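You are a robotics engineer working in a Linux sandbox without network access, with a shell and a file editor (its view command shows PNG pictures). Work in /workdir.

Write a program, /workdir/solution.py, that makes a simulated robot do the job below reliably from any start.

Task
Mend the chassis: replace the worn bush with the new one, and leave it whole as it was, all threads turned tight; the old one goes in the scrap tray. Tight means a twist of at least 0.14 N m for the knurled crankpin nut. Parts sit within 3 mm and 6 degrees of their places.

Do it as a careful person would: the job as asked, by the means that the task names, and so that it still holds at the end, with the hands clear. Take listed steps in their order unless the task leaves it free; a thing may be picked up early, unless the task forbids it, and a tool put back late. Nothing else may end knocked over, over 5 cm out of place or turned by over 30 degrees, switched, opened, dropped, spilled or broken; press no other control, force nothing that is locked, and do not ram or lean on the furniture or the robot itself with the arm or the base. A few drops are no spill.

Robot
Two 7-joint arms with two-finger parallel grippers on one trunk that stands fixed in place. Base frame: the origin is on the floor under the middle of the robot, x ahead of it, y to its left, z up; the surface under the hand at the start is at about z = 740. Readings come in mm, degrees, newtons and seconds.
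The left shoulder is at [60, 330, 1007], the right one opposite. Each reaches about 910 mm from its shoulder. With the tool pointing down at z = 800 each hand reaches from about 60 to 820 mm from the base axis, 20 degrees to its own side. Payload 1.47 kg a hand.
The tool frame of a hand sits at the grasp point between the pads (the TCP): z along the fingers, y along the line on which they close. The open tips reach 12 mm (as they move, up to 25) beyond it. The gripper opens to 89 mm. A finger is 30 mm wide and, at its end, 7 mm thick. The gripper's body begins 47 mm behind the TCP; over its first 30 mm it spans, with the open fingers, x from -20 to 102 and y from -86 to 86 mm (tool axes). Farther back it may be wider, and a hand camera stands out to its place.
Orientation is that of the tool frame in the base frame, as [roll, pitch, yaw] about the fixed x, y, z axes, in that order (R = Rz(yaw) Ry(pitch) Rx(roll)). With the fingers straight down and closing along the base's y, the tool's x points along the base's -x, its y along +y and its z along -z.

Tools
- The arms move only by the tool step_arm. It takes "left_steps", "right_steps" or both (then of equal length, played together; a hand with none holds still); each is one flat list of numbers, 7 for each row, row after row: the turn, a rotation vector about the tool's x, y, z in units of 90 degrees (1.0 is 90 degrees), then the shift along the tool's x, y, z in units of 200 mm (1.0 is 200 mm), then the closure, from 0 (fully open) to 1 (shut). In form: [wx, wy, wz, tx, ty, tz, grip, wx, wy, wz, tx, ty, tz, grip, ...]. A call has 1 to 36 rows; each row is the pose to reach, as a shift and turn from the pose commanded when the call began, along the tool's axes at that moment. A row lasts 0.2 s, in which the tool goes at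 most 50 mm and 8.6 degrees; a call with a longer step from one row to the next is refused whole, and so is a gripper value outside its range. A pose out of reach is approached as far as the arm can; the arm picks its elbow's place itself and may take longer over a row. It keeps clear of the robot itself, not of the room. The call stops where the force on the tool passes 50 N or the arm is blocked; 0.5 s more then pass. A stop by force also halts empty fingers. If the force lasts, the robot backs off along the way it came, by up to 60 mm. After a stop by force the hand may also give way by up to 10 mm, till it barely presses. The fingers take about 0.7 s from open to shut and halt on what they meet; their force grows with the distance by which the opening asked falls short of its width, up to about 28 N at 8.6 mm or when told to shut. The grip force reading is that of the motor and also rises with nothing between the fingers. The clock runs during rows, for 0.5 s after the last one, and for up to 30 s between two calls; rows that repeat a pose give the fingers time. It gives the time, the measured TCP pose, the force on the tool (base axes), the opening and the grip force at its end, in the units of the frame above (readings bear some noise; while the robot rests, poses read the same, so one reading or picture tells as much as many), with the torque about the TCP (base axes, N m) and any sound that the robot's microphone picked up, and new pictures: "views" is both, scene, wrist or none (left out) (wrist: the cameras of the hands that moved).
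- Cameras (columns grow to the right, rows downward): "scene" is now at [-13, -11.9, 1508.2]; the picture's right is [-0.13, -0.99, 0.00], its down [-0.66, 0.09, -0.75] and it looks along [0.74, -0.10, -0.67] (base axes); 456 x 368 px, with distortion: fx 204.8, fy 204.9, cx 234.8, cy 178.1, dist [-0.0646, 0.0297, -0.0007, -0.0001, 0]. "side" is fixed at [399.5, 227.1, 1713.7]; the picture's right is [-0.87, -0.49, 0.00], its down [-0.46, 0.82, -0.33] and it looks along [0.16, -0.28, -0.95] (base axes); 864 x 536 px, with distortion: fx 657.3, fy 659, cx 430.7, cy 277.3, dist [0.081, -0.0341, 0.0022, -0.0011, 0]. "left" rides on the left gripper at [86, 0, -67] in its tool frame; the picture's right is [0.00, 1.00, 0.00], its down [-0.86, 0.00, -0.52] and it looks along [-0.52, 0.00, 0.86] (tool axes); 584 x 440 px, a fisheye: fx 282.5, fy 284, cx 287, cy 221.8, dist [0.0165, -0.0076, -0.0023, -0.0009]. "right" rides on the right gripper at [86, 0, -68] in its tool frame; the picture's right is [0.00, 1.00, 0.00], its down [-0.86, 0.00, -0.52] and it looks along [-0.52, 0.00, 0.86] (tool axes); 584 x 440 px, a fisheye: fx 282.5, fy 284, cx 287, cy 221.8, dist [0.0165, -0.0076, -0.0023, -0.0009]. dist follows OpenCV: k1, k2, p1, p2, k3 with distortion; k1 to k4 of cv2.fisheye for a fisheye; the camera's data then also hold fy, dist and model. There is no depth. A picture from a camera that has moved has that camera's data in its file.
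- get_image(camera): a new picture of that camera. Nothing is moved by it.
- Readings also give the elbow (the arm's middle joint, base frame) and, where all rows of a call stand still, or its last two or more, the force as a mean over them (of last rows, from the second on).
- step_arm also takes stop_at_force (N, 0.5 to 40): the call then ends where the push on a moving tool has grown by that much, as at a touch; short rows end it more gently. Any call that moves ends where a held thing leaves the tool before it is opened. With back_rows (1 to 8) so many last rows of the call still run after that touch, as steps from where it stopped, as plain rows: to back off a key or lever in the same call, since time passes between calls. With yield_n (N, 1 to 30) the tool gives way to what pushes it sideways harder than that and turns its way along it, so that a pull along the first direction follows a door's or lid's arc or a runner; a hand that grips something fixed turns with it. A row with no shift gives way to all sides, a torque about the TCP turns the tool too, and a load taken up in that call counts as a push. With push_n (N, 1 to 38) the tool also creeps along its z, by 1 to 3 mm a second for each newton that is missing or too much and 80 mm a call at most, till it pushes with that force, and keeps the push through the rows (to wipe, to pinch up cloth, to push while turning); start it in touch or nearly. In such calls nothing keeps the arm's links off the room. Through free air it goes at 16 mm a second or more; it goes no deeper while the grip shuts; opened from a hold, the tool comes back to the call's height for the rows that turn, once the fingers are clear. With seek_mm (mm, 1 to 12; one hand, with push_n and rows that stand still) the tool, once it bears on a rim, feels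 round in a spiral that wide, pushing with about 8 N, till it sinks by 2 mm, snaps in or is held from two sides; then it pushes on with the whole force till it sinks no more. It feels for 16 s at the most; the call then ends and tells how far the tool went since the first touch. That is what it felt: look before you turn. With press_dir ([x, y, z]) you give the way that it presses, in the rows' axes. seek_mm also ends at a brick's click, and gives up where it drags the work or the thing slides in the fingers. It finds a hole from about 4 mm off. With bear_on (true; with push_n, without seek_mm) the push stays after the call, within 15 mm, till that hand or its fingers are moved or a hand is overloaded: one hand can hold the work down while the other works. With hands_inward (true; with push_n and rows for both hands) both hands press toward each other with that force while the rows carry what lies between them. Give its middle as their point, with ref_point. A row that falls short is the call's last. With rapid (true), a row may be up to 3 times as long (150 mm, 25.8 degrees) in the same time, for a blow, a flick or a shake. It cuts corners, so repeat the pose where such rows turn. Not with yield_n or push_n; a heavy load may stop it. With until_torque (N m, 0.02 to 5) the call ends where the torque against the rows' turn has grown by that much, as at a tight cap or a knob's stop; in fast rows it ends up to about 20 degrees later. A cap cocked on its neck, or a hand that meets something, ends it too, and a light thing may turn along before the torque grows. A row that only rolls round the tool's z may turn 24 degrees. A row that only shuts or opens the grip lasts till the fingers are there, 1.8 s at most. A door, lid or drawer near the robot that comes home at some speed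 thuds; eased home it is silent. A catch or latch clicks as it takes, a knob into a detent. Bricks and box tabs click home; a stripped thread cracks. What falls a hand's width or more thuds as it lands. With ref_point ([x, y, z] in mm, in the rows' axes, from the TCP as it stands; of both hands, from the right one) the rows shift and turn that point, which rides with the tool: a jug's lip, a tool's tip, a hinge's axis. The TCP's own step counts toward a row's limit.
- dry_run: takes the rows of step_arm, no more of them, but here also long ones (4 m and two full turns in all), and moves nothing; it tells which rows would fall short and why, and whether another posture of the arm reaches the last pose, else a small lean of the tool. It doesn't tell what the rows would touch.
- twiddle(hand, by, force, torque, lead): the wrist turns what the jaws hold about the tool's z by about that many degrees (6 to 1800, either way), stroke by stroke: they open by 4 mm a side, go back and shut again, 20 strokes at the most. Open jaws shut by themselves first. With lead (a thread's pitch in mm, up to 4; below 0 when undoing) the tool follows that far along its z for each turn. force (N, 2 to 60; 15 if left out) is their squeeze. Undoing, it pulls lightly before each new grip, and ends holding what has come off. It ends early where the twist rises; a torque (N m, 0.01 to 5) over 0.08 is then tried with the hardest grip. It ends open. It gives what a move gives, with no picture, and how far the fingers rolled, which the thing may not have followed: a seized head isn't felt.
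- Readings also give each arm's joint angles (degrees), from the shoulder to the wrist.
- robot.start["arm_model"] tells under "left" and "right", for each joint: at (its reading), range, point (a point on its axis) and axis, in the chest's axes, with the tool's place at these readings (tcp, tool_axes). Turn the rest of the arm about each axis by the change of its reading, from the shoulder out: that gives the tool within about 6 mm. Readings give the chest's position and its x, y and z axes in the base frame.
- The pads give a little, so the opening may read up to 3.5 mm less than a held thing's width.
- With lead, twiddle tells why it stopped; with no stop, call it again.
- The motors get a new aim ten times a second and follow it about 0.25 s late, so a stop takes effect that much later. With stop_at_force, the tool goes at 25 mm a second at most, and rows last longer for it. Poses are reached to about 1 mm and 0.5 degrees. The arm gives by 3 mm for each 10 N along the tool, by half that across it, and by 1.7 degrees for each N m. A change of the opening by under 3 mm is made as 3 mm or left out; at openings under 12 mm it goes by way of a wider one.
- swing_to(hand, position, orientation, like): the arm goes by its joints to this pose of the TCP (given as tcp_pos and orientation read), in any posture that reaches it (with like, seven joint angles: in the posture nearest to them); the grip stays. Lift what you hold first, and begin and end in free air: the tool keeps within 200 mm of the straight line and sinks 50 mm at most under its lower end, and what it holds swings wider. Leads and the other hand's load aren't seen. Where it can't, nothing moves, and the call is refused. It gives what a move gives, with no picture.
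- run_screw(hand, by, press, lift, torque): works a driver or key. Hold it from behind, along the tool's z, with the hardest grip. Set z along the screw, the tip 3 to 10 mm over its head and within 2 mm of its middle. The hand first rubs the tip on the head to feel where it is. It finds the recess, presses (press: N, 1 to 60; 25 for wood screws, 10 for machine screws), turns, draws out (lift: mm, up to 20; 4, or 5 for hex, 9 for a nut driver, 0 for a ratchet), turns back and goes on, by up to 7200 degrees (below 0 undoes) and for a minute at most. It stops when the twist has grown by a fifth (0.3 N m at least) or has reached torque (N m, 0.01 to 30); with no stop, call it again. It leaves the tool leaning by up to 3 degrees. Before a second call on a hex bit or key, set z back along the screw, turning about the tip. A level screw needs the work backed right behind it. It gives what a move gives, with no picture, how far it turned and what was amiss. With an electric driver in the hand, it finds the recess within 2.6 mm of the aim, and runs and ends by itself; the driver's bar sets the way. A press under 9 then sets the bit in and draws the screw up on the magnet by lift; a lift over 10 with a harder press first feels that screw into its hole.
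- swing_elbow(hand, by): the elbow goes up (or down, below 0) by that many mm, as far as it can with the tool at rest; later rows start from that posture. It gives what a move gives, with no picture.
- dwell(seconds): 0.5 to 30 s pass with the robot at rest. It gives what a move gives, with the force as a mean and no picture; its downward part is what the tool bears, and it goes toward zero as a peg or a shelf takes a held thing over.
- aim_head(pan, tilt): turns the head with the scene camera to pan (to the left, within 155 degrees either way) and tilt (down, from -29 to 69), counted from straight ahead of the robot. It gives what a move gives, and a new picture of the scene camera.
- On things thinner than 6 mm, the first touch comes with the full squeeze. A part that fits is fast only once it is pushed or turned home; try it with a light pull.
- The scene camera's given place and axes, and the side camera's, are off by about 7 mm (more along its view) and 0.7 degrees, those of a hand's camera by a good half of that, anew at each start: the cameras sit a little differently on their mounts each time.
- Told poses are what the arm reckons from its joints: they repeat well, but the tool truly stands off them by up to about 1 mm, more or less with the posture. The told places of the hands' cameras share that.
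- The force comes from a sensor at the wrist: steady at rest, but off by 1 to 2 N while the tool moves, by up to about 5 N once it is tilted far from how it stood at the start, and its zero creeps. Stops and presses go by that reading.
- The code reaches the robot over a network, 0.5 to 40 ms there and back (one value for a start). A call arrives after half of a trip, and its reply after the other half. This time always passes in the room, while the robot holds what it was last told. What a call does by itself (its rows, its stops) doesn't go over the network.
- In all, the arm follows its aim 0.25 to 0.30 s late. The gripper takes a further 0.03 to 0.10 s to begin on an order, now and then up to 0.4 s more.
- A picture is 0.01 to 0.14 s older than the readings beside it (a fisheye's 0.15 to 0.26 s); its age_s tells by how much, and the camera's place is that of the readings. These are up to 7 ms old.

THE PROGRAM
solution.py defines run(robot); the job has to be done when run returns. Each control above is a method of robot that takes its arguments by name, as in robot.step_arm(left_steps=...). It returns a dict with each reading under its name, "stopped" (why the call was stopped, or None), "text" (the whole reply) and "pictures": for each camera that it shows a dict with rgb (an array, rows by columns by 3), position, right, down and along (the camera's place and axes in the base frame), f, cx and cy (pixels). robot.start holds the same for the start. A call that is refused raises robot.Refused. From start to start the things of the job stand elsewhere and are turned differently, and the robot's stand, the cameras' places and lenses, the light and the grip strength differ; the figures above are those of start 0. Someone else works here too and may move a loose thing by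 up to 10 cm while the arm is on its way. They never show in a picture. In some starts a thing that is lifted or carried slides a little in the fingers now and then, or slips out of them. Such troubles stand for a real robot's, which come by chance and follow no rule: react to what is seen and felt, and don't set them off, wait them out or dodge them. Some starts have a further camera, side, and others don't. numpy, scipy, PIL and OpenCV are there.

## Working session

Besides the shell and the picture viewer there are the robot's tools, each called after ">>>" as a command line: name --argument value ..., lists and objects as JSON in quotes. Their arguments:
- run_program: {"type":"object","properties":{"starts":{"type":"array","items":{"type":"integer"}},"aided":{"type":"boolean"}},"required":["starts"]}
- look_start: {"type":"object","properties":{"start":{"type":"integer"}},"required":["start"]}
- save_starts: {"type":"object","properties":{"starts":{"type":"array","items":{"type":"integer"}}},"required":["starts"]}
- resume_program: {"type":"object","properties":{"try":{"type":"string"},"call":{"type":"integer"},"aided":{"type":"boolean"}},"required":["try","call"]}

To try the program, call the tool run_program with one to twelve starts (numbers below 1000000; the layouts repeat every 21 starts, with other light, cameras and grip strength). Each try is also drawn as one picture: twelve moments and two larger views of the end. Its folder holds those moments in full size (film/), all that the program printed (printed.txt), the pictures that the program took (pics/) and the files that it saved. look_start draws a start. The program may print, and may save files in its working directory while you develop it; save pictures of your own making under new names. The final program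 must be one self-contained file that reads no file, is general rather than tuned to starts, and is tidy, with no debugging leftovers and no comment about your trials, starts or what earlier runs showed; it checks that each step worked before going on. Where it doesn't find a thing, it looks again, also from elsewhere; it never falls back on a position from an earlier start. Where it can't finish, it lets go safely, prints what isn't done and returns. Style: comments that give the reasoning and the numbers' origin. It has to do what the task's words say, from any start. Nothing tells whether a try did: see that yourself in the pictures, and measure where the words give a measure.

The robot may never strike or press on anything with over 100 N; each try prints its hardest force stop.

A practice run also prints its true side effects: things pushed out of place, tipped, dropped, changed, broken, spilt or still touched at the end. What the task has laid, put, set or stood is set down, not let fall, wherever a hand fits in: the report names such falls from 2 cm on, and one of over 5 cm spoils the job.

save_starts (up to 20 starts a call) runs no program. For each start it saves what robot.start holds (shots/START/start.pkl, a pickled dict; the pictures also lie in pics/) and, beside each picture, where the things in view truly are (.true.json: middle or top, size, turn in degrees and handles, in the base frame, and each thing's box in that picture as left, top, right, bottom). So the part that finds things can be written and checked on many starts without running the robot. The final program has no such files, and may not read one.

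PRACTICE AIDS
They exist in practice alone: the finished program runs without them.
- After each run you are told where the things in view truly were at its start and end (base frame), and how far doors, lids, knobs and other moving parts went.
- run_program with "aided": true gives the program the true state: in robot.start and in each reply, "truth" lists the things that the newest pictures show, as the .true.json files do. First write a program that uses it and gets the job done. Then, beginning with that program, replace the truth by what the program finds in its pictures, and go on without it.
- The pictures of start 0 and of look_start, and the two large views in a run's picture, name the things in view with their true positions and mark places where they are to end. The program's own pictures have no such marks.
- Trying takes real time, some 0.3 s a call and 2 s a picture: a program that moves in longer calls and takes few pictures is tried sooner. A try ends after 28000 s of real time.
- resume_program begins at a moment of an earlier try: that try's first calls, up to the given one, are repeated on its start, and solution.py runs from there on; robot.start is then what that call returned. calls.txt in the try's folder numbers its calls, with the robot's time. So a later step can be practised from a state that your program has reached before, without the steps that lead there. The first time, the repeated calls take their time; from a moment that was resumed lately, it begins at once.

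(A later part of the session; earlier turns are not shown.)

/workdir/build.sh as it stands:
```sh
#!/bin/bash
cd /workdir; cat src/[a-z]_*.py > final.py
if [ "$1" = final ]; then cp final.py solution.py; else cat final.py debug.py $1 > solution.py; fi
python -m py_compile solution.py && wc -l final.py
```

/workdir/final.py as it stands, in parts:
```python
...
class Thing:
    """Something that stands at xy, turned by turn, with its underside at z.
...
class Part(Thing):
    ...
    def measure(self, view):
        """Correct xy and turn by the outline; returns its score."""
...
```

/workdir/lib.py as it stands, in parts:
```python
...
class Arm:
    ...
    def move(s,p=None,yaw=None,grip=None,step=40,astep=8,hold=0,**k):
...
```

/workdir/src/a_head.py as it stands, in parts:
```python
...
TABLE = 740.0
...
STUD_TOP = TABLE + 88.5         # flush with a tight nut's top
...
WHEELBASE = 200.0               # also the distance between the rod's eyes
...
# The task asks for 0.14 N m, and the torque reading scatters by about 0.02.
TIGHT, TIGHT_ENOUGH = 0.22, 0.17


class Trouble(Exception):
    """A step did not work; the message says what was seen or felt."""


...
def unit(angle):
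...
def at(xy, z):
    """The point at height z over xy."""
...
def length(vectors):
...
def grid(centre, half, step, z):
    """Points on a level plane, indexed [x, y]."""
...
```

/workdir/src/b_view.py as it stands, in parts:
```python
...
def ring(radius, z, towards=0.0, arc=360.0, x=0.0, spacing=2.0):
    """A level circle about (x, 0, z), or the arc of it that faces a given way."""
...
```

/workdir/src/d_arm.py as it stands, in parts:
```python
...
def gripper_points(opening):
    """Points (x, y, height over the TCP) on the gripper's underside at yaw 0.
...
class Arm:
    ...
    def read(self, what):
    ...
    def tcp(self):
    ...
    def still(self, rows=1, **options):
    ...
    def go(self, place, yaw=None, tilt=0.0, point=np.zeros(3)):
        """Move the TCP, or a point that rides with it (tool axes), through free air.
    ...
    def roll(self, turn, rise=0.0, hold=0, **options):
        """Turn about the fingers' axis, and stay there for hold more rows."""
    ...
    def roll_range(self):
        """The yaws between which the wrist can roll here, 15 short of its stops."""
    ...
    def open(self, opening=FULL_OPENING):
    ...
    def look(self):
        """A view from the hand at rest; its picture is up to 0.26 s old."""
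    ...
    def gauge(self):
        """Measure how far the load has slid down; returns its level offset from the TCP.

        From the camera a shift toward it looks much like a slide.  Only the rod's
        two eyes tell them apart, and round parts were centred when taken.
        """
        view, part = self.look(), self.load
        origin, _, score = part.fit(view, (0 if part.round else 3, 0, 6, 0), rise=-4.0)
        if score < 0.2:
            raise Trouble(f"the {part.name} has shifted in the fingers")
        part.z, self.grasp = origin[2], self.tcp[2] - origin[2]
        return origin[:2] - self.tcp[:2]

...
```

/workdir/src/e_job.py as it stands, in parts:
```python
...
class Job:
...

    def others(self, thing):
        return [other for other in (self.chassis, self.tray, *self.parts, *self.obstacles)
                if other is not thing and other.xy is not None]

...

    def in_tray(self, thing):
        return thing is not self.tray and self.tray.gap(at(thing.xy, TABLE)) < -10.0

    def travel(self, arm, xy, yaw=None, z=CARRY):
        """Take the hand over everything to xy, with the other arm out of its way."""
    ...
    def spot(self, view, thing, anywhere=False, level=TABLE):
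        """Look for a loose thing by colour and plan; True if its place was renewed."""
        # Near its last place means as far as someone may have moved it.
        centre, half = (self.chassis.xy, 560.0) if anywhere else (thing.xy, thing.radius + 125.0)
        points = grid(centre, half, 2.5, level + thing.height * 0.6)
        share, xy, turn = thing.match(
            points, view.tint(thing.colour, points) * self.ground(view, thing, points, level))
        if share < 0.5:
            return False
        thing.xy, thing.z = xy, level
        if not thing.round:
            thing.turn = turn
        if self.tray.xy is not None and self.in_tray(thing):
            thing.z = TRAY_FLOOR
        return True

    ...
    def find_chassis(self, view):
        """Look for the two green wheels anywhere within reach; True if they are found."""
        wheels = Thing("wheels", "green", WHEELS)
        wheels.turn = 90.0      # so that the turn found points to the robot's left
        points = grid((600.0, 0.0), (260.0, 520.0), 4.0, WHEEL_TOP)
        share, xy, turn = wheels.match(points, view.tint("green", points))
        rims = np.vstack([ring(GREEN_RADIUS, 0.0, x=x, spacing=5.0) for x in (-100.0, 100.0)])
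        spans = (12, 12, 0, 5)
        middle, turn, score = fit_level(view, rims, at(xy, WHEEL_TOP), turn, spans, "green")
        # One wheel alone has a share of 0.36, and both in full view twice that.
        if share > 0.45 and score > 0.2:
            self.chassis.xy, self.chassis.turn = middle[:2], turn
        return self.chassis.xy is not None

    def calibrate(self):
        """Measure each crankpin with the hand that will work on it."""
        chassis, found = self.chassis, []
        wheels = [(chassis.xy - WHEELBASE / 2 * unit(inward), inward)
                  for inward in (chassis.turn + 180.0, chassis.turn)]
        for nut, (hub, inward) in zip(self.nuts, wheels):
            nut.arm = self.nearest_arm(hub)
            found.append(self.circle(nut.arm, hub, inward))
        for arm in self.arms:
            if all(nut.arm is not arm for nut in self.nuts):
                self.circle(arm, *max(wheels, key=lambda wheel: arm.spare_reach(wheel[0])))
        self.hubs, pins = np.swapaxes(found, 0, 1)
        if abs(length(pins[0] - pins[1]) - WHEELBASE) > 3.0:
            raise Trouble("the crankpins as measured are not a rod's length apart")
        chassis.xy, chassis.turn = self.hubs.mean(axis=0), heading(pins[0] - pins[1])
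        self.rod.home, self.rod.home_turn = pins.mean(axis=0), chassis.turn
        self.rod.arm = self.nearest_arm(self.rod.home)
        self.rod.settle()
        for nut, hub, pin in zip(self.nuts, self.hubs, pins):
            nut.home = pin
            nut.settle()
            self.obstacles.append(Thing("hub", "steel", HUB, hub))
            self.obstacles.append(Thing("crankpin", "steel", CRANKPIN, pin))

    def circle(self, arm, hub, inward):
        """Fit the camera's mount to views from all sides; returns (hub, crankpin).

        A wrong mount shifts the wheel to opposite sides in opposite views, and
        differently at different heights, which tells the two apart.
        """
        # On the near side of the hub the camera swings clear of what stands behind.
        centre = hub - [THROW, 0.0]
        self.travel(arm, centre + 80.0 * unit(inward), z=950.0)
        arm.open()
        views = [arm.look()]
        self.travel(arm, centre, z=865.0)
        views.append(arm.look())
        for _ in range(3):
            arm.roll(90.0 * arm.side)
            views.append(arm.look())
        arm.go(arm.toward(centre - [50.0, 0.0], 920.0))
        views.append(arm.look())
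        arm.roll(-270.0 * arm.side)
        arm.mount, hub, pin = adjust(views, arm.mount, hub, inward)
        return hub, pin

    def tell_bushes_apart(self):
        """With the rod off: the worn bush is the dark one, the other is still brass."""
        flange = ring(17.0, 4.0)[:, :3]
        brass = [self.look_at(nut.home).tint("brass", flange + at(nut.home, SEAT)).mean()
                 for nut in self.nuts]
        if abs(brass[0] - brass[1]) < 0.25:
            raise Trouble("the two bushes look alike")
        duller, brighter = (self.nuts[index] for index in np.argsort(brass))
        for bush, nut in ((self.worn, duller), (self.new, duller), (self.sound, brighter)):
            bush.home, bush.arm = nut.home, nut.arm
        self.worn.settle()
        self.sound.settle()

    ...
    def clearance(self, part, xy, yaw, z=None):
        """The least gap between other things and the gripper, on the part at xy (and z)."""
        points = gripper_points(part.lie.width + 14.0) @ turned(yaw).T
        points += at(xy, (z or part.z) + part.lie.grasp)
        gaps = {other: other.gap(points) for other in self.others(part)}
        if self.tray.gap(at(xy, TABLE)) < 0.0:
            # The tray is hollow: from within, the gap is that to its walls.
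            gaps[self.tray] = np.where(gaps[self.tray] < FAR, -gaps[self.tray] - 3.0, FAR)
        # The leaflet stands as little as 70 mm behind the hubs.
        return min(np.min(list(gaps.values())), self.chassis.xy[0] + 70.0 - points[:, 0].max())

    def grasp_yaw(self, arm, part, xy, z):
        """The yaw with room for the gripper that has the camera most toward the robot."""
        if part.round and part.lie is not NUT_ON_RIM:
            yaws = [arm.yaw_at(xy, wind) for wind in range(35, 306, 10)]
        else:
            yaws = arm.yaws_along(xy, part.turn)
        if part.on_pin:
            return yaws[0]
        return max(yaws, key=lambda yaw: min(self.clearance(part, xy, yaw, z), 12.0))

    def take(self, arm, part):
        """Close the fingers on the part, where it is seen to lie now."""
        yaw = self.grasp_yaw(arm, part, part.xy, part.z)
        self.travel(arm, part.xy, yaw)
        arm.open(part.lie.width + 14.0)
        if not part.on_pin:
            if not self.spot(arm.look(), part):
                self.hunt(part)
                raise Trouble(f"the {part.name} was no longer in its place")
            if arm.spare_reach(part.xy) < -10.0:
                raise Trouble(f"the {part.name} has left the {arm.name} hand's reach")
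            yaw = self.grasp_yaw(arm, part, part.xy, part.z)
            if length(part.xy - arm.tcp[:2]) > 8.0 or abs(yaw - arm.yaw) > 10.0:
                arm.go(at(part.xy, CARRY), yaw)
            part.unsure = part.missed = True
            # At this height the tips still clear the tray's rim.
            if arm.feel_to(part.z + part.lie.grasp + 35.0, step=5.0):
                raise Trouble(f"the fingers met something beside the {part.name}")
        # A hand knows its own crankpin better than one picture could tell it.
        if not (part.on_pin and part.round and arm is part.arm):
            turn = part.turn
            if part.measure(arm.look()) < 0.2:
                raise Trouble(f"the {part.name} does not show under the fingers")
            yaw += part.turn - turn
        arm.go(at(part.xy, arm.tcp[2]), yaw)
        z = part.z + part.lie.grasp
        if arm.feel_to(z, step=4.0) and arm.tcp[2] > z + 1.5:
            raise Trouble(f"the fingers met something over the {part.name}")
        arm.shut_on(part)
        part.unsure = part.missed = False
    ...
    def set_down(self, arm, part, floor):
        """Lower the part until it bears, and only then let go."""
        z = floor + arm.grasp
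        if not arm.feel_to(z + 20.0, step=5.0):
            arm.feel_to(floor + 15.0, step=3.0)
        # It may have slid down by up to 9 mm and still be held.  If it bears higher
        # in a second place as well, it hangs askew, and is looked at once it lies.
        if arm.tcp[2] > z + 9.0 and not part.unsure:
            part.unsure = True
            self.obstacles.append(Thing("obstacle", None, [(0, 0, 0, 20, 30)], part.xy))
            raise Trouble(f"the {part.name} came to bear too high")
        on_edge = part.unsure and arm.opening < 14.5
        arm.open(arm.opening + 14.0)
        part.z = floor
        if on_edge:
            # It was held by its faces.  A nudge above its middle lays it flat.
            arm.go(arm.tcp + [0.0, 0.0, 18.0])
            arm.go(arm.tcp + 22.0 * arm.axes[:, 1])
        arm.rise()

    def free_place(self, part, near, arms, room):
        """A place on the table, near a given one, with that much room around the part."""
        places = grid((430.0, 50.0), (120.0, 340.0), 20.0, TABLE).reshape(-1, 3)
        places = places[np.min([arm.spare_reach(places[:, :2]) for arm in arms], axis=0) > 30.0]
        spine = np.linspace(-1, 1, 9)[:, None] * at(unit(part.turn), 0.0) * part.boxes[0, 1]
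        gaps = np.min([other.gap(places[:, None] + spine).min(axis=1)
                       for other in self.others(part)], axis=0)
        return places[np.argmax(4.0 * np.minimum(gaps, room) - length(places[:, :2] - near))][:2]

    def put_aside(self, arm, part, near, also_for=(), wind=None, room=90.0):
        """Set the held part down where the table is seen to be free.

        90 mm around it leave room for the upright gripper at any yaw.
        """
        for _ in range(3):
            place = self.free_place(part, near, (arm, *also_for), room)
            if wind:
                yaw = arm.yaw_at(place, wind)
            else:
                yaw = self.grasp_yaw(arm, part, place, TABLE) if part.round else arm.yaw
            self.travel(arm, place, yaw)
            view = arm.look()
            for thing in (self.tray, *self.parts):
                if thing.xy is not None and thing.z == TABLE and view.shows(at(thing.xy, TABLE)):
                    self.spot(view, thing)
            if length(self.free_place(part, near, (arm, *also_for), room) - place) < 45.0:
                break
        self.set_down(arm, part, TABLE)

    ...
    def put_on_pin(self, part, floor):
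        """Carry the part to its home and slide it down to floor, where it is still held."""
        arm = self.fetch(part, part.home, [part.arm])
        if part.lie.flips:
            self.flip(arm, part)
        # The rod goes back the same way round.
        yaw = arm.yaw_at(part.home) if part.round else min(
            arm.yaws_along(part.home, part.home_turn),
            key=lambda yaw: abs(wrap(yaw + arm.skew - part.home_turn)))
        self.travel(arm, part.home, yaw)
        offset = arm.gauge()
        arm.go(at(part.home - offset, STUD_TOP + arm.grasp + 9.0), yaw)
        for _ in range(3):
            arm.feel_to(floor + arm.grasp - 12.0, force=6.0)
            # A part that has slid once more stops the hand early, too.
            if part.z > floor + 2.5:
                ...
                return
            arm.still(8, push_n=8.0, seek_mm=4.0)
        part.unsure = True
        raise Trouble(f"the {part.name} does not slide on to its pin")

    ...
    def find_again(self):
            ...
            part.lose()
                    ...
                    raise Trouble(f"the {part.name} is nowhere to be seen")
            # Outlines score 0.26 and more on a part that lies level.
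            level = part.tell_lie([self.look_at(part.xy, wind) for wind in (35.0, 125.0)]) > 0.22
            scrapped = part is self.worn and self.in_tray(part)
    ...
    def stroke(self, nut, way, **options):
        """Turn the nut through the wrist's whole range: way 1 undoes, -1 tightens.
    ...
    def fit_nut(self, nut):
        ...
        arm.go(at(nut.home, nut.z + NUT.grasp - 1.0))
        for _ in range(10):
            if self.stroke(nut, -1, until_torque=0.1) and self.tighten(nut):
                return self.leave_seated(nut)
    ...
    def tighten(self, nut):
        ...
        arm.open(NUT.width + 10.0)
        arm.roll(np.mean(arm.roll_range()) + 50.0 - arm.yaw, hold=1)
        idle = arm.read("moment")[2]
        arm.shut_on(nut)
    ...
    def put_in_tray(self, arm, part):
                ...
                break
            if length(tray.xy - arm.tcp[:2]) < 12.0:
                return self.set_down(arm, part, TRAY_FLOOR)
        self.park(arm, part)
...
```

```bash
cd /workdir && python - <<'E'
def sub(f,a,b):
    p='src/'+f; s=open(p).read(); assert s.count(a)==1,(f,a,s.count(a)); open(p,'w').write(s.replace(a,b))
s=open('src/b_view.py').read().rstrip('\n')+'\n'; open('src/b_view.py','w').write(s)
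sub('a_head.py','''TIGHT, TIGHT_ENOUGH = 0.22, 0.17
''','''TIGHT, TIGHT_ENOUGH = 0.22, 0.17
# An outline scores about 0.5 on its part, and under 0.1 on the bare table.
SHOWN = 0.2
# The fingers open this much wider than a part, as a look from above may be 7 mm off.
SLACK = 14.0
''')
sub('d_arm.py','if score < 0.2:','if score < SHOWN:')
sub('e_job.py','if share > 0.45 and score > 0.2:','if share > 0.45 and score > SHOWN:')
sub('e_job.py','if part.measure(arm.look()) < 0.2:','if part.measure(arm.look()) < SHOWN:')
sub('e_job.py','gripper_points(part.lie.width + 14.0)','gripper_points(part.lie.width + SLACK)')
sub('e_job.py','arm.open(part.lie.width + 14.0)','arm.open(part.lie.width + SLACK)')
sub('e_job.py','arm.open(arm.opening + 14.0)','arm.open(arm.opening + SLACK)')
sub('e_job.py','''        if share < 0.5:
''','''        # A thing in full view has a share of 0.7 and more; some of it may be hidden.
        if share < 0.5:
''')
sub('e_job.py','''        if abs(length(pins[0] - pins[1]) - WHEELBASE) > 3.0:
''','''        # Each eye of the rod makes up for 1.5 mm.
        if abs(length(pins[0] - pins[1]) - WHEELBASE) > 3.0:
''')
sub('e_job.py','''        self.travel(arm, centre + 80.0 * unit(inward), z=950.0)
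''','''        # One view has both wheels, four are close all round, and one is from farther back.
        self.travel(arm, centre + 80.0 * unit(inward), z=950.0)
''')
sub('e_job.py','''        flange = ring(17.0, 4.0)[:, :3]
''','''        flange = ring(17.0, 4.0)[:, :3]     # about midway between barrel and rim
''')
sub('e_job.py','''        return max(yaws, key=lambda yaw: min(self.clearance(part, xy, yaw, z), 12.0))
''','''        # Any gap of 12 mm is as good as a wider one, and then the first yaw wins.
        return max(yaws, key=lambda yaw: min(self.clearance(part, xy, yaw, z), 12.0))
''')
sub('e_job.py','''        if not (part.on_pin and part.round and arm is part.arm):
''','''        if not (part.on_pin and part.round and arm is part.arm):
''')
sub('e_job.py','''        on_edge = part.unsure and arm.opening < 14.5
''','''        # No part is thicker than 14 mm, and none is narrower than 16.
        on_edge = part.unsure and arm.opening < 14.5
''')
sub('e_job.py','''        places = grid((430.0, 50.0), (120.0, 340.0), 20.0, TABLE).reshape(-1, 3)
''','''        # The part of the bench before the robot that its hands reach with ease.
        places = grid((430.0, 50.0), (120.0, 340.0), 20.0, TABLE).reshape(-1, 3)
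''')
sub('e_job.py','''        return places[np.argmax(4.0 * np.minimum(gaps, room) - length(places[:, :2] - near))][:2]
''','''        # A millimetre of room is worth four of the way.
        return places[np.argmax(4.0 * np.minimum(gaps, room) - length(places[:, :2] - near))][:2]
''')
sub('e_job.py','''            if length(self.free_place(part, near, (arm, *also_for), room) - place) < 45.0:
''','''            # The place is good if this fresh look shifts the best one by two cells at most.
            if length(self.free_place(part, near, (arm, *also_for), room) - place) < 45.0:
''')
sub('e_job.py','''        arm.go(at(part.home - offset, STUD_TOP + arm.grasp + 9.0), yaw)
        for _ in range(3):
            arm.feel_to''','''        arm.go(at(part.home - offset, STUD_TOP + arm.grasp + 9.0), yaw)
        for _ in range(3):
            # The aim lies beyond the floor, so that only a touch ends the move.
            arm.feel_to''')
sub('e_job.py','''            arm.still(8, push_n=8.0, seek_mm=4.0)
''','''            # It bears on the stud's end: feel round for the hole.
            arm.still(8, push_n=8.0, seek_mm=4.0)
''')
sub('e_job.py','''            # Outlines score 0.26 and more on a part that lies level.
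''','''            # An outline of the wrong lie, or of a leaning part, may score up to 0.22.
''')
sub('e_job.py','''        for _ in range(10):
            if self.stroke(nut, -1, until_torque=0.1)''','''        # A free nut runs with next to no twist, so 0.1 N m means that it bears.
        for _ in range(10):
            if self.stroke(nut, -1, until_torque=0.1)''')
sub('e_job.py','''        arm.roll(np.mean(arm.roll_range()) + 50.0 - arm.yaw, hold=1)
        idle''','''        # The open hand goes to where it has room to turn, and reads the sensor's zero.
        arm.roll(np.mean(arm.roll_range()) + 50.0 - arm.yaw, hold=1)
        idle''')
sub('e_job.py','''            if length(tray.xy - arm.tcp[:2]) < 12.0:
''','''            # The open fingers then still have 15 mm to the nearest wall.
            if length(tray.xy - arm.tcp[:2]) < 12.0:
''')
sub('e_job.py','''    def in_tray(self, thing):
''','''    def in_tray(self, thing):
        """Whether the thing's middle is a bush's barrel or more within the tray's rim."""
''')
sub('e_job.py','''    def others(self, thing):
''','''    def others(self, thing):
        """All else whose place is known."""
''')
E
./build.sh final; awk '{ if (length($0)>100) print FNR": "length($0)": "$0 }' final.py; sed -n 745,1390p final.py
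```

```text
1387 final.py


# ---------------------------------------------------------------- the job

class Job:
    """The steps of the job.  Each one can be begun again after a Trouble."""

    # Places (x, y to the hand's own side, z) from which a hand overlooks the table.
    LOOKOUTS = [(560, 130, 1020), (420, 300, 1000), (580, 290, 1000), (400, 0, 1000)]

    def __init__(self, robot):
        self.arms = [Arm(robot, "left"), Arm(robot, "right")]
        self.chassis = Thing("chassis", "green", CHASSIS)
        self.tray = Thing("scrap tray", "red", TRAY)
        self.nuts = [Part(name, "steel", SHOULDER, NUT, NUT_ON_RIM)
                     for name in ("left nut", "right nut")]
        self.rod = Part("rod", "steel", ROD_SEAT, ROD)
        self.new = Part("new bush", "brass", SEAT, BUSH, BUSH_OVER)
        self.worn = Part("worn bush", "dark", SEAT, BUSH, BUSH_OVER)
        self.sound = Part("sound bush", "brass", SEAT, BUSH)
        self.parts = [self.rod, self.new, self.worn, self.sound, *self.nuts]
        # Hubs and crankpins, and whatever else the fingers come upon.
        self.hubs, self.obstacles = [], []

    def others(self, thing):
        """All else whose place is known."""
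        return [other for other in (self.chassis, self.tray, *self.parts, *self.obstacles)
                if other is not thing and other.xy is not None]

    def nearest_arm(self, xy):
        return max(self.arms, key=lambda arm: arm.spare_reach(xy))

    def in_tray(self, thing):
        """Whether the thing's middle is a bush's barrel or more within the tray's rim."""
        return thing is not self.tray and self.tray.gap(at(thing.xy, TABLE)) < -10.0

    def travel(self, arm, xy, yaw=None, z=CARRY):
        """Take the hand over everything to xy, with the other arm out of its way."""
        for other in self.arms:
            if other is not arm:
                other.retire()
        # The upper arm's roll is zero with the elbow straight up.
        if abs(arm.read("joint angles")[2]) > 65.0 and not arm.load:
            arm.retire()
        arm.rise()
        place = arm.toward(np.array(xy, float), z)
        arm.go(place, arm.yaw_at(place) if yaw is None else yaw)

    # ------------------------------------------------------------ finding

    def lookouts(self, first):
        """Views of the table from one place after another, this arm's before the other's."""
        for x, y, z in self.LOOKOUTS:
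            for arm in sorted(self.arms, key=lambda arm: arm is not first):
                self.travel(arm, (x, y * arm.side), z=z)
                arm.open()
                yield arm.look()

    def ground(self, view, thing, points, level):
        """The points of this level at which the thing's colour can only be its own."""
        steel = thing.colour == "steel"
        if level == WHEEL_TOP:
            # The tyres around the green are steel, too.
            reach = np.min([length(points[..., :2] - hub) for hub in self.hubs], axis=0)
            free = reach < GREEN_RADIUS + (0.0 if steel else 25.0)
        else:
            # The bench ends 460 mm before the hubs and 600 to the side.  From 70 mm
            # behind them stands the leaflet, whose paper has the hue of steel.
            x, y = np.moveaxis(points[..., :2] - self.chassis.xy, -1, 0)
            free = (x > -440.0) & (x < (70.0 if steel else 180.0)) & (np.abs(y) < 560.0)
            free &= ~self.chassis.hides(view, points)
        for other in self.others(thing):
            if other.z > TRAY_FLOOR or other.colour == thing.colour:
                free &= ~other.hides(view, points)
        return free

    def spot(self, view, thing, anywhere=False, level=TABLE):
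        """Look for a loose thing by colour and plan; True if its place was renewed."""
        # Near its last place means as far as someone may have moved it.
        centre, half = (self.chassis.xy, 560.0) if anywhere else (thing.xy, thing.radius + 125.0)
        points = grid(centre, half, 2.5, level + thing.height * 0.6)
        share, xy, turn = thing.match(
            points, view.tint(thing.colour, points) * self.ground(view, thing, points, level))
        # A thing in full view has a share of 0.7 and more; some of it may be hidden.
        if share < 0.5:
            return False
        thing.xy, thing.z = xy, level
        if not thing.round:
            thing.turn = turn
        if self.tray.xy is not None and self.in_tray(thing):
            thing.z = TRAY_FLOOR
        return True

    def hunt(self, thing):
        """Look for the thing all over the bench; True once it is found."""
        return any(self.spot(view, thing, anywhere=True)
                   for view in self.lookouts(self.nearest_arm(thing.xy)))

    def look_at(self, xy, wind=35.0):
        """A view of xy from close above; wind sets the side from which the camera looks."""
        arm = self.nearest_arm(xy)
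        self.travel(arm, xy, arm.yaw_at(xy, wind))
        arm.open(60.0)
        return arm.look()

    def survey(self):
        """Find the chassis, the new bush and the tray to within a centimetre."""
        for arm in self.arms:
            arm.retire()
        self.chassis.xy = self.new.xy = self.tray.xy = None
        for view in self.lookouts(self.arms[0]):
            if self.chassis.xy is None and not self.find_chassis(view):
                continue
            if all([thing.xy is not None or self.spot(view, thing, anywhere=True)
                    for thing in (self.new, self.tray)]):
                return
        raise Trouble("the chassis, the new bush and the tray are not all to be seen")

    def find_chassis(self, view):
        """Look for the two green wheels anywhere within reach; True if they are found."""
        wheels = Thing("wheels", "green", WHEELS)
        wheels.turn = 90.0      # so that the turn found points to the robot's left
        points = grid((600.0, 0.0), (260.0, 520.0), 4.0, WHEEL_TOP)
        share, xy, turn = wheels.match(points, view.tint("green", points))
        rims = np.vstack([ring(GREEN_RADIUS, 0.0, x=x, spacing=5.0) for x in (-100.0, 100.0)])
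        spans = (12, 12, 0, 5)
        middle, turn, score = fit_level(view, rims, at(xy, WHEEL_TOP), turn, spans, "green")
        # One wheel alone has a share of 0.36, and both in full view twice that.
        if share > 0.45 and score > SHOWN:
            self.chassis.xy, self.chassis.turn = middle[:2], turn
        return self.chassis.xy is not None

    def calibrate(self):
        """Measure each crankpin with the hand that will work on it."""
        chassis, found = self.chassis, []
        wheels = [(chassis.xy - WHEELBASE / 2 * unit(inward), inward)
                  for inward in (chassis.turn + 180.0, chassis.turn)]
        for nut, (hub, inward) in zip(self.nuts, wheels):
            nut.arm = self.nearest_arm(hub)
            found.append(self.circle(nut.arm, hub, inward))
        for arm in self.arms:
            if all(nut.arm is not arm for nut in self.nuts):
                self.circle(arm, *max(wheels, key=lambda wheel: arm.spare_reach(wheel[0])))
        self.hubs, pins = np.swapaxes(found, 0, 1)
        # Each eye of the rod makes up for 1.5 mm.
        if abs(length(pins[0] - pins[1]) - WHEELBASE) > 3.0:
            raise Trouble("the crankpins as measured are not a rod's length apart")
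        chassis.xy, chassis.turn = self.hubs.mean(axis=0), heading(pins[0] - pins[1])
        self.rod.home, self.rod.home_turn = pins.mean(axis=0), chassis.turn
        self.rod.arm = self.nearest_arm(self.rod.home)
        self.rod.settle()
        for nut, hub, pin in zip(self.nuts, self.hubs, pins):
            nut.home = pin
            nut.settle()
            self.obstacles.append(Thing("hub", "steel", HUB, hub))
            self.obstacles.append(Thing("crankpin", "steel", CRANKPIN, pin))

    def circle(self, arm, hub, inward):
        """Fit the camera's mount to views from all sides; returns (hub, crankpin).

        A wrong mount shifts the wheel to opposite sides in opposite views, and
        differently at different heights, which tells the two apart.
        """
        # On the near side of the hub the camera swings clear of what stands behind.
        centre = hub - [THROW, 0.0]
        # One view has both wheels, four are close all round, and one is from farther back.
        self.travel(arm, centre + 80.0 * unit(inward), z=950.0)
        arm.open()
        views = [arm.look()]
        self.travel(arm, centre, z=865.0)
        views.append(arm.look())
        for _ in range(3):
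            arm.roll(90.0 * arm.side)
            views.append(arm.look())
        arm.go(arm.toward(centre - [50.0, 0.0], 920.0))
        views.append(arm.look())
        arm.roll(-270.0 * arm.side)
        arm.mount, hub, pin = adjust(views, arm.mount, hub, inward)
        return hub, pin

    def tell_bushes_apart(self):
        """With the rod off: the worn bush is the dark one, the other is still brass."""
        flange = ring(17.0, 4.0)[:, :3]     # about midway between barrel and rim
        brass = [self.look_at(nut.home).tint("brass", flange + at(nut.home, SEAT)).mean()
                 for nut in self.nuts]
        if abs(brass[0] - brass[1]) < 0.25:
            raise Trouble("the two bushes look alike")
        duller, brighter = (self.nuts[index] for index in np.argsort(brass))
        for bush, nut in ((self.worn, duller), (self.new, duller), (self.sound, brighter)):
            bush.home, bush.arm = nut.home, nut.arm
        self.worn.settle()
        self.sound.settle()

    # ------------------------------------------------------------ handling

    def clearance(self, part, xy, yaw, z=None):
        """The least gap between other things and the gripper, on the part at xy (and z)."""
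        points = gripper_points(part.lie.width + SLACK) @ turned(yaw).T
        points += at(xy, (z or part.z) + part.lie.grasp)
        gaps = {other: other.gap(points) for other in self.others(part)}
        if self.tray.gap(at(xy, TABLE)) < 0.0:
            # The tray is hollow: from within, the gap is that to its walls.
            gaps[self.tray] = np.where(gaps[self.tray] < FAR, -gaps[self.tray] - 3.0, FAR)
        # The leaflet stands as little as 70 mm behind the hubs.
        return min(np.min(list(gaps.values())), self.chassis.xy[0] + 70.0 - points[:, 0].max())

    def grasp_yaw(self, arm, part, xy, z):
        """The yaw with room for the gripper that has the camera most toward the robot."""
        if part.round and part.lie is not NUT_ON_RIM:
            yaws = [arm.yaw_at(xy, wind) for wind in range(35, 306, 10)]
        else:
            yaws = arm.yaws_along(xy, part.turn)
        if part.on_pin:
            return yaws[0]
        # Any gap of 12 mm is as good as a wider one, and then the first yaw wins.
        return max(yaws, key=lambda yaw: min(self.clearance(part, xy, yaw, z), 12.0))

    def take(self, arm, part):
        """Close the fingers on the part, where it is seen to lie now."""
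        yaw = self.grasp_yaw(arm, part, part.xy, part.z)
        self.travel(arm, part.xy, yaw)
        arm.open(part.lie.width + SLACK)
        if not part.on_pin:
            if not self.spot(arm.look(), part):
                self.hunt(part)
                raise Trouble(f"the {part.name} was no longer in its place")
            if arm.spare_reach(part.xy) < -10.0:
                raise Trouble(f"the {part.name} has left the {arm.name} hand's reach")
            yaw = self.grasp_yaw(arm, part, part.xy, part.z)
            if length(part.xy - arm.tcp[:2]) > 8.0 or abs(yaw - arm.yaw) > 10.0:
                arm.go(at(part.xy, CARRY), yaw)
            part.unsure = part.missed = True
            # At this height the tips still clear the tray's rim.
            if arm.feel_to(part.z + part.lie.grasp + 35.0, step=5.0):
                raise Trouble(f"the fingers met something beside the {part.name}")
        # A hand knows its own crankpin better than one picture could tell it.
        if not (part.on_pin and part.round and arm is part.arm):
            turn = part.turn
            if part.measure(arm.look()) < SHOWN:
                raise Trouble(f"the {part.name} does not show under the fingers")
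            yaw += part.turn - turn
        arm.go(at(part.xy, arm.tcp[2]), yaw)
        z = part.z + part.lie.grasp
        if arm.feel_to(z, step=4.0) and arm.tcp[2] > z + 1.5:
            raise Trouble(f"the fingers met something over the {part.name}")
        arm.shut_on(part)
        part.unsure = part.missed = False

    def lift(self, arm, part):
        """Take the part off its pin or off the table, up to the carrying height."""
        self.take(arm, part)
        arm.hold(part)
        if part.on_pin:
            # 10 N is well over the rod's weight, and well under what the pads hold.
            if arm.feel_to(STUD_TOP + arm.grasp + 6.0, force=10.0, step=3.0):
                arm.feel_to(part.seat + arm.grasp)
                raise Trouble(f"the {part.name} sticks on its pin")
            part.on_pin = False
        else:
            self.draw_out(arm, part)
        arm.rise()

    def draw_out(self, arm, part):
        """Move the gripped part away from a wheel, if its edge may lie under it."""
        ways = [unit(angle) for angle in range(0, 360, 15)]
        gaps = [self.chassis.gap(at(part.xy + 12.0 * way, TABLE + 40.0)) for way in ways]
        if part.round and part.z < WHEEL_TOP - 10.0 and max(gaps) < part.radius + 16.0:
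            arm.go(arm.tcp + [0.0, 0.0, 3.0])
            arm.go(arm.tcp + at(15.0 * ways[np.argmax(gaps)], 0.0))

    def set_down(self, arm, part, floor):
        """Lower the part until it bears, and only then let go."""
        z = floor + arm.grasp
        if not arm.feel_to(z + 20.0, step=5.0):
            arm.feel_to(floor + 15.0, step=3.0)
        # It may have slid down by up to 9 mm and still be held.  If it bears higher
        # in a second place as well, it hangs askew, and is looked at once it lies.
        if arm.tcp[2] > z + 9.0 and not part.unsure:
            part.unsure = True
            self.obstacles.append(Thing("obstacle", None, [(0, 0, 0, 20, 30)], part.xy))
            raise Trouble(f"the {part.name} came to bear too high")
        # No part is thicker than 14 mm, and none is narrower than 16.
        on_edge = part.unsure and arm.opening < 14.5
        arm.open(arm.opening + SLACK)
        part.z = floor
        if on_edge:
            # It was held by its faces.  A nudge above its middle lays it flat.
            arm.go(arm.tcp + [0.0, 0.0, 18.0])
            arm.go(arm.tcp + 22.0 * arm.axes[:, 1])
        arm.rise()

    def free_place(self, part, near, arms, room):
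        """A place on the table, near a given one, with that much room around the part."""
        # The part of the bench before the robot that its hands reach with ease.
        places = grid((430.0, 50.0), (120.0, 340.0), 20.0, TABLE).reshape(-1, 3)
        places = places[np.min([arm.spare_reach(places[:, :2]) for arm in arms], axis=0) > 30.0]
< truncated lines 298-318 >
...E and view.shows(at(thing.xy, TABLE)):
                    self.spot(view, thing)
            # The place is good if this fresh look shifts the best one by two cells at most.
            if length(self.free_place(part, near, (arm, *also_for), room) - place) < 45.0:
                break
        self.set_down(arm, part, TABLE)

    def park(self, arm, part):
        """Set the part down near its home; a nut on its own side, lest the two be mixed up."""
        outward = 0.6 * (part.home - self.rod.home) if part in self.nuts else 0.0
        self.put_aside(arm, part, part.home + outward)

    def fetch(self, part, goal, arms):
        """Lift the part with one of these arms that also reaches the goal."""
        arm = max(arms, key=lambda arm: min(arm.spare_reach(goal), arm.spare_reach(part.xy)))
        if min(arm.spare_reach(goal), arm.spare_reach(part.xy)) < -10.0:
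            # No hand reaches both, so the part changes hands in the table's middle.
            arm = max(arms, key=lambda arm: arm.spare_reach(goal))
            helper = self.nearest_arm(part.xy)
            self.lift(helper, part)
            self.put_aside(helper, part, (part.home[0], 0.0), [arm])
        self.lift(arm, part)
        return arm

    def put_on_pin(self, part, floor):
        """Carry the part to its home and slide it down to floor, where it is still held."""
        arm = self.fetch(part, part.home, [part.arm])
        if part.lie.flips:
            self.flip(arm, part)
        # The rod goes back the same way round.
        yaw = arm.yaw_at(part.home) if part.round else min(
            arm.yaws_along(part.home, part.home_turn),
            key=lambda yaw: abs(wrap(yaw + arm.skew - part.home_turn)))
        self.travel(arm, part.home, yaw)
        offset = arm.gauge()
        arm.go(at(part.home - offset, STUD_TOP + arm.grasp + 9.0), yaw)
        for _ in range(3):
            # The aim lies beyond the floor, so that only a touch ends the move.
            arm.feel_to(floor + arm.grasp - 12.0, force=6.0)
            # A part that has slid once more stops the hand early, too.
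            if part.z > floor + 2.5:
                arm.gauge()
            if part.z < floor + 2.5:
                return
            # It bears on the stud's end: feel round for the hole.
            arm.still(8, push_n=8.0, seek_mm=4.0)
        part.unsure = True
        raise Trouble(f"the {part.name} does not slide on to its pin")

    def leave_seated(self, part):
        """Let go of the part, and see that it is down on its seat."""
        arm = part.arm
        arm.open(part.lie.width + 12.0)
        part.settle()
        for yaw in (None if part.round else arm.yaw, arm.yaw_at(part.home, 125.0)):
            self.travel(arm, part.home, yaw)
            arm.open(60.0)
            # A part has half a millimetre of play; its height then shows to 2 mm.
            origin, _, score = part.fit(arm.look(), (0.4, 0.4, 9, 0), rise=6.0)
            if score > 0.15 and origin[2] < part.seat + 3.0:
                return
        part.settle(max(origin[2], part.seat))
        raise Trouble(f"the {part.name} is not seen on its seat")

    # ------------------------------------------------------------ after a fall

    def find_again(self):
        """See where and how each part lies that has fallen, or was not as expected."""
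        for part in self.parts:
            if not part.unsure:
                continue
            last, missed, part.missed = part.xy, part.missed, False
            part.lose()
            if not self.spot(self.look_at(last), part):
                # The arm runs on for up to 60 mm after a slip.
                if length(last - part.home) < 70.0 and self.felt_on_pin(part):
                    continue
                part.xy = last
                # On a wheel its height is unsure; two opposite views make up for that.
                places = [part.xy for wind in (35.0, 215.0)
                          if self.spot(self.look_at(last, wind), part, level=WHEEL_TOP)]
                if places:
                    part.xy = np.mean(places, axis=0)
                    self.rescue(part)
                if not self.hunt(part):
                    raise Trouble(f"the {part.name} is nowhere to be seen")
            # An outline of the wrong lie, or of a leaning part, may score up to 0.22.
            level = part.tell_lie([self.look_at(part.xy, wind) for wind in (35.0, 125.0)]) > 0.22
            scrapped = part is self.worn and self.in_tray(part)
            if not scrapped and (not level or missed and length(part.xy - last) < 8.0):
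                self.rescue(part)
            part.unsure = False

    def felt_on_pin(self, part):
        """Whether the fingers find that the part has fallen straight on to its pin."""
        for z in [THREAD_TOP] if part in self.nuts else [part.seat, SHOULDER]:
            part.settle(z)
            try:
                self.take(part.arm, part)
            except Trouble:
                part.lose()
            self.let_go()
            if part.on_pin:
                break
        return part.on_pin

    def rescue(self, part):
        """Take up a part that lies askew or hemmed in, so that it can be laid in the open."""
        arm, place = self.nearest_arm(part.xy), part.xy
        part.lay(part.lie._replace(width=2 * part.boxes[:, 3].max(), grasp=27.0))
        # Any hold will do here: the wrist may near its stops, and the pads stand 8 mm aside.
        yaws = ([arm.yaw_at(place, wind) for wind in range(15, 346, 10)] if part.round
                else arm.yaws_along(place, part.turn))
        grips = [(place + aside * unit(yaw), yaw) for aside in (0.0, -8.0, 8.0) for yaw in yaws]
        self.travel(arm, *max(grips, key=lambda grip: min(self.clearance(part, *grip), 6.0)))
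        arm.open(part.lie.width + 18.0)
        if arm.feel_to(part.z + 27.0, step=3.0):
            # The tips reach farther as they shut.
            arm.go(arm.tcp + [0.0, 0.0, tip_reach(0.0) - tip_reach(arm.opening) + 2.0])
        arm.shut()
        self.draw_out(arm, part)
        if arm.opening < 3.0 or arm.feel_to(arm.tcp[2] + 30.0, force=10.0, step=3.0):
            # Whatever has the part's colour there is not to be mistaken for it again.
            spot = [(0, 0, 0, 6, part.z + 8 - TABLE)]
            self.obstacles.append(Thing("look-alike", part.colour, spot, place))
            raise Trouble(f"the fingers did not find the {part.name} where it seemed to be")
        # It may yet swivel to its thinnest side, and hang lower than the fingertips.
        part.lay(part.lie._replace(width=9.0))
        part.z = arm.tcp[2] - 32.0
        arm.hold(part)
        raise Trouble(f"the {part.name} lay badly")

    def flip(self, arm, part):
        """Right the held part: take it leaning one way, and set it down leaning the other.

        By the arm's model, leaning across the arm (wind 80) from the posture of
        its rest keeps the wrist 170 mm over the table, and off its joints' stops.
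        """
        self.put_aside(arm, part, (420.0, 100.0 * arm.side), wind=80.0, room=150.0)
        place, yaw, width = part.xy, arm.yaw, part.lie.width
        arm.retire()
        self.travel(arm, place, yaw)
        part.unsure = True
        for tilts, heights in part.lie.flips:
            # The part is held at the point that keeps the fingers' lowest corner
            # (15 mm aside from their middle) 1.2 mm over the table at both tilts.
            down = np.array([unit(90.0 - tilt) for tilt in tilts])
            x, z = np.linalg.solve(down, np.abs(down) @ [15.0, tip_reach(width)] + 1.2 - heights)
            point = np.array([x, 0.0, z])
            arm.go(at(place, TABLE + heights[0] + 12.0), yaw, tilts[0], point)
            arm.feel_to(arm.tcp[2] - 12.0)
            arm.shut_on(part)
            arm.hold(part)
            for tilt in tilts:
                arm.go(at(place, TABLE + 35.0), yaw, tilt, point)
            arm.feel_to(arm.tcp[2] - 40.0 + heights[1])
            arm.open(width + 10.0)
            arm.go(at(place, TABLE + heights[1] + 12.0), yaw, tilts[1], point)
        part.lose()
        raise Trouble(f"the {part.name} had to be turned over")

    # ------------------------------------------------------------ threads

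    def stroke(self, nut, way, **options):
        """Turn the nut through the wrist's whole range: way 1 undoes, -1 tightens.

        Returns why it stopped short, if it did.
        """
        def height(turn):
            return float(np.clip(nut.z + PITCH * turn / 360.0, SHOULDER, THREAD_TOP))

        arm = nut.arm
        begin, end = arm.roll_range()[::way]
        arm.regrip(begin - arm.yaw, NUT.width + 10.0)
        if abs(arm.opening - NUT.width) > 2.0:
            raise Trouble(f"the {nut.name} is not between the fingers")
        begin = arm.yaw
        stopped = arm.roll(end - begin, height(end - begin) - nut.z, **options)
        nut.z = height(arm.yaw - begin)
        return stopped

    def comes_off(self, nut):
        """Pull lightly; True if the nut leaves its stud, and is then held."""
        arm, z = nut.arm, nut.arm.tcp[2]
        if arm.feel_to(STUD_TOP + NUT.grasp + 3.0, force=6.0, step=1.5):
            arm.open(NUT.width + 10.0)
            arm.go(at(nut.home, z))
            return False
        nut.on_pin, nut.z = False, nut.z + arm.tcp[2] - z
        arm.hold(nut)
        return True

    def remove_nut(self, nut):
        """Undo the nut until it comes off, and set it aside."""
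        if not nut.on_pin:
            return
        self.take(nut.arm, nut)
        # The thread's six turns take seven strokes.
        for _ in range(14):
            self.stroke(nut, 1)
            if nut.z == THREAD_TOP and self.comes_off(nut):
                return self.park(nut.arm, nut)
        raise Trouble(f"the {nut.name} does not come off")

    def fit_nut(self, nut):
        """Put the nut on its stud, run it down and tighten it."""
        arm = nut.arm
        if nut.on_pin:
            self.travel(arm, nut.home)
        else:
            self.put_on_pin(nut, THREAD_TOP)
            # Both faces look alike, but upside down a nut slides over the thread.
            if nut.z < (SHOULDER + THREAD_TOP) / 2:
                nut.lay(NUT_OVER)
                self.flip(arm, nut)
        arm.open(NUT.width + 12.0)
        nut.settle(nut.z if nut.on_pin else THREAD_TOP)
        # With the fingers open the hand takes up its place on the stud's axis.
        arm.go(at(nut.home, nut.z + NUT.grasp - 1.0))
        # A free nut runs with next to no twist, so 0.1 N m means that it bears.
        for _ in range(10):
            if self.stroke(nut, -1, until_torque=0.1) and self.tighten(nut):
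                return self.leave_seated(nut)
        if self.comes_off(nut):
            nut.lay(NUT_OVER)
            self.flip(arm, nut)
        raise Trouble(f"the {nut.name} does not get tight")

    def tighten(self, nut):
        """Turn on in small steps; True once the wrist bears enough twist."""
        arm = nut.arm
        arm.open(NUT.width + 10.0)
        # The open hand goes to where it has room to turn, and reads the sensor's zero.
        arm.roll(np.mean(arm.roll_range()) + 50.0 - arm.yaw, hold=1)
        idle = arm.read("moment")[2]
        arm.shut_on(nut)
        twists = []
        # The twist grows by about 0.006 N m a degree once the nut bears.
        for _ in range(20):
            arm.roll(-4.0, hold=2)
            twists.append(arm.read("moment")[2] - idle)
            if np.mean(twists[-2:]) >= TIGHT and len(twists) > 1:
                return True
        # Weak pads slip before that, at a twist which is then enough or not.
        return np.mean(twists[-5:]) >= TIGHT_ENOUGH

    # ------------------------------------------------------------ steps

    def remove_rod(self):
        if self.rod.on_pin:
            self.lift(self.rod.arm, self.rod)
            self.park(self.rod.arm, self.rod)

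    def scrap_worn_bush(self):
        """Lay the worn bush in the tray, and see that it lies there."""
        tray, worn = self.tray, self.worn
        if not self.in_tray(worn):
            self.put_in_tray(self.fetch(worn, tray.xy, self.arms), worn)
        view = self.look_at(tray.xy)
        seen = all(self.spot(view, thing) or self.hunt(thing) for thing in (tray, worn))
        if not (seen and self.in_tray(worn)):
            raise Trouble("the worn bush is not seen in the tray")

    def put_in_tray(self, arm, part):
        """Lower the held part once the hand is seen to be over the tray's middle."""
        tray = self.tray
        for _ in range(3):
            self.travel(arm, tray.xy, self.grasp_yaw(arm, part, tray.xy, TRAY_FLOOR))
            if not self.spot(arm.look(), tray):
                break
            # The open fingers then still have 15 mm to the nearest wall.
            if length(tray.xy - arm.tcp[:2]) < 12.0:
                return self.set_down(arm, part, TRAY_FLOOR)
        self.park(arm, part)
        self.hunt(tray)
        raise Trouble("the tray was no longer in its place")

    def fit(self, part):
        self.put_on_pin(part, part.seat)
        self.leave_seated(part)

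    def steps(self):
        """The job's steps in their order, as (name, action)."""
        yield "finding the things", self.survey
        yield "measuring the chassis", self.calibrate
        for nut in self.nuts:
            yield f"taking off the {nut.name}", lambda nut=nut: self.remove_nut(nut)
        yield "taking off the rod", self.remove_rod
        yield "picking out the worn bush", self.tell_bushes_apart
        yield "putting the worn bush in the tray", self.scrap_worn_bush
        yield "fitting the new bush", lambda: self.fit(self.new)
        yield "fitting the rod", lambda: self.fit(self.rod)
        for nut in self.nuts:
            yield f"tightening the {nut.name}", lambda nut=nut: self.fit_nut(nut)

    def let_go(self):
        """Put down what is held, or open where it is borne, and rise."""
        for arm in self.arms:
            if arm.load and not arm.load.on_pin:
                self.park(arm, arm.load)
            elif arm.tcp[2] < CARRY - 5.0 or arm.closure == 1.0:
                arm.open(max(arm.opening + 4.0, 38.0))
                arm.rise()


def attempt(*actions):
    """Run the actions in turn, afresh after each Trouble; False if that is given up."""
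    for _ in range(10):
        try:
            for action in actions:
                action()
            return True
        except Trouble as trouble:
            print(f"Trouble: {trouble}.")
    return False


def run(robot):
    job = Job(robot)
    steps = list(job.steps())
    while steps and attempt(job.let_go, job.find_again, steps[0][1]):
        steps.pop(0)
    attempt(job.let_go, *(arm.retire for arm in job.arms))
    if steps:
        print(f"Not done: {', '.join(name for name, _ in steps)}.")
    else:
        print("The chassis is mended.")
```

```bash
cd /workdir && python - <<'E'
def sub(f,a,b):
    p='src/'+f; s=open(p).read(); assert s.count(a)==1,(f,a,s.count(a)); open(p,'w').write(s.replace(a,b))
sub('e_job.py','# An outline of the wrong lie, or of a leaning part, may score up to 0.22.','# On a part that lies level, the right outline scores 0.26 at the least.')
sub('e_job.py','has a share of 0.7 and more;','has a share of 0.65 and more;')
sub('e_job.py','# The open fingers then still have 15 mm to the nearest wall.','# That far off, the opened fingers still clear the walls by 9 mm.')
sub('e_job.py','''        """Whether the thing's middle is a bush's barrel or more within the tray's rim."""''','''        """Whether the thing's middle lies within the tray, by a bush's barrel radius or more."""''')
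sub('e_job.py','''            spot = [(0, 0, 0, 6, part.z + 8 - TABLE)]
            self.obstacles.append(Thing("look-alike", part.colour, spot, place))''','''            boxes = [(0, 0, 0, 6, part.z + 8 - TABLE)]
            self.obstacles.append(Thing("look-alike", part.colour, boxes, place))''')
E
./build.sh final; awk '{ if (length($0)>100) print FNR": "length($0)": "$0 }' final.py; grep -n -i "start\|trial\|try \|run \|debug\|truth\|open(" solution.py | grep -v "arm.open\|def open"; md5sum solution.py
```

```text
1387 final.py
168:        run = np.maximum(-rays[..., 0], 1e-6)
207:# origin is the middle of the part's underside.  Tangents run anticlockwise.
273:            # Edges that run across the outline belong to something else.
287:        trials = best + np.array(list(itertools.product(*ranges)))
290:                                 for batch in np.array_split(trials, len(trials) // 1500 + 1)])
291:        best = trials[np.argmax(scores)]
349:        def errors(trial):
351:            ties = [trial[:3] / 20, trial[3:6] / 2, (trial - guess)[6:] / 50]
352:            return np.concatenate([misses(trial, sightings).ravel(), *ties])
540:        self.robot, self.name, self.reply = robot, name, robot.start
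614:        """Run rows of (turn, shift, closure)."""
730:        swing by the joints undoes that; it starts high, as it may sink by 50 mm.
1266:        """Put the nut on its stud, run it down and tighten it."""
1367:    """Run the actions in turn, afresh after each Trouble; False if that is given up."""
1059c923104c1b6f13f88a4d35f535ae  solution.py
```

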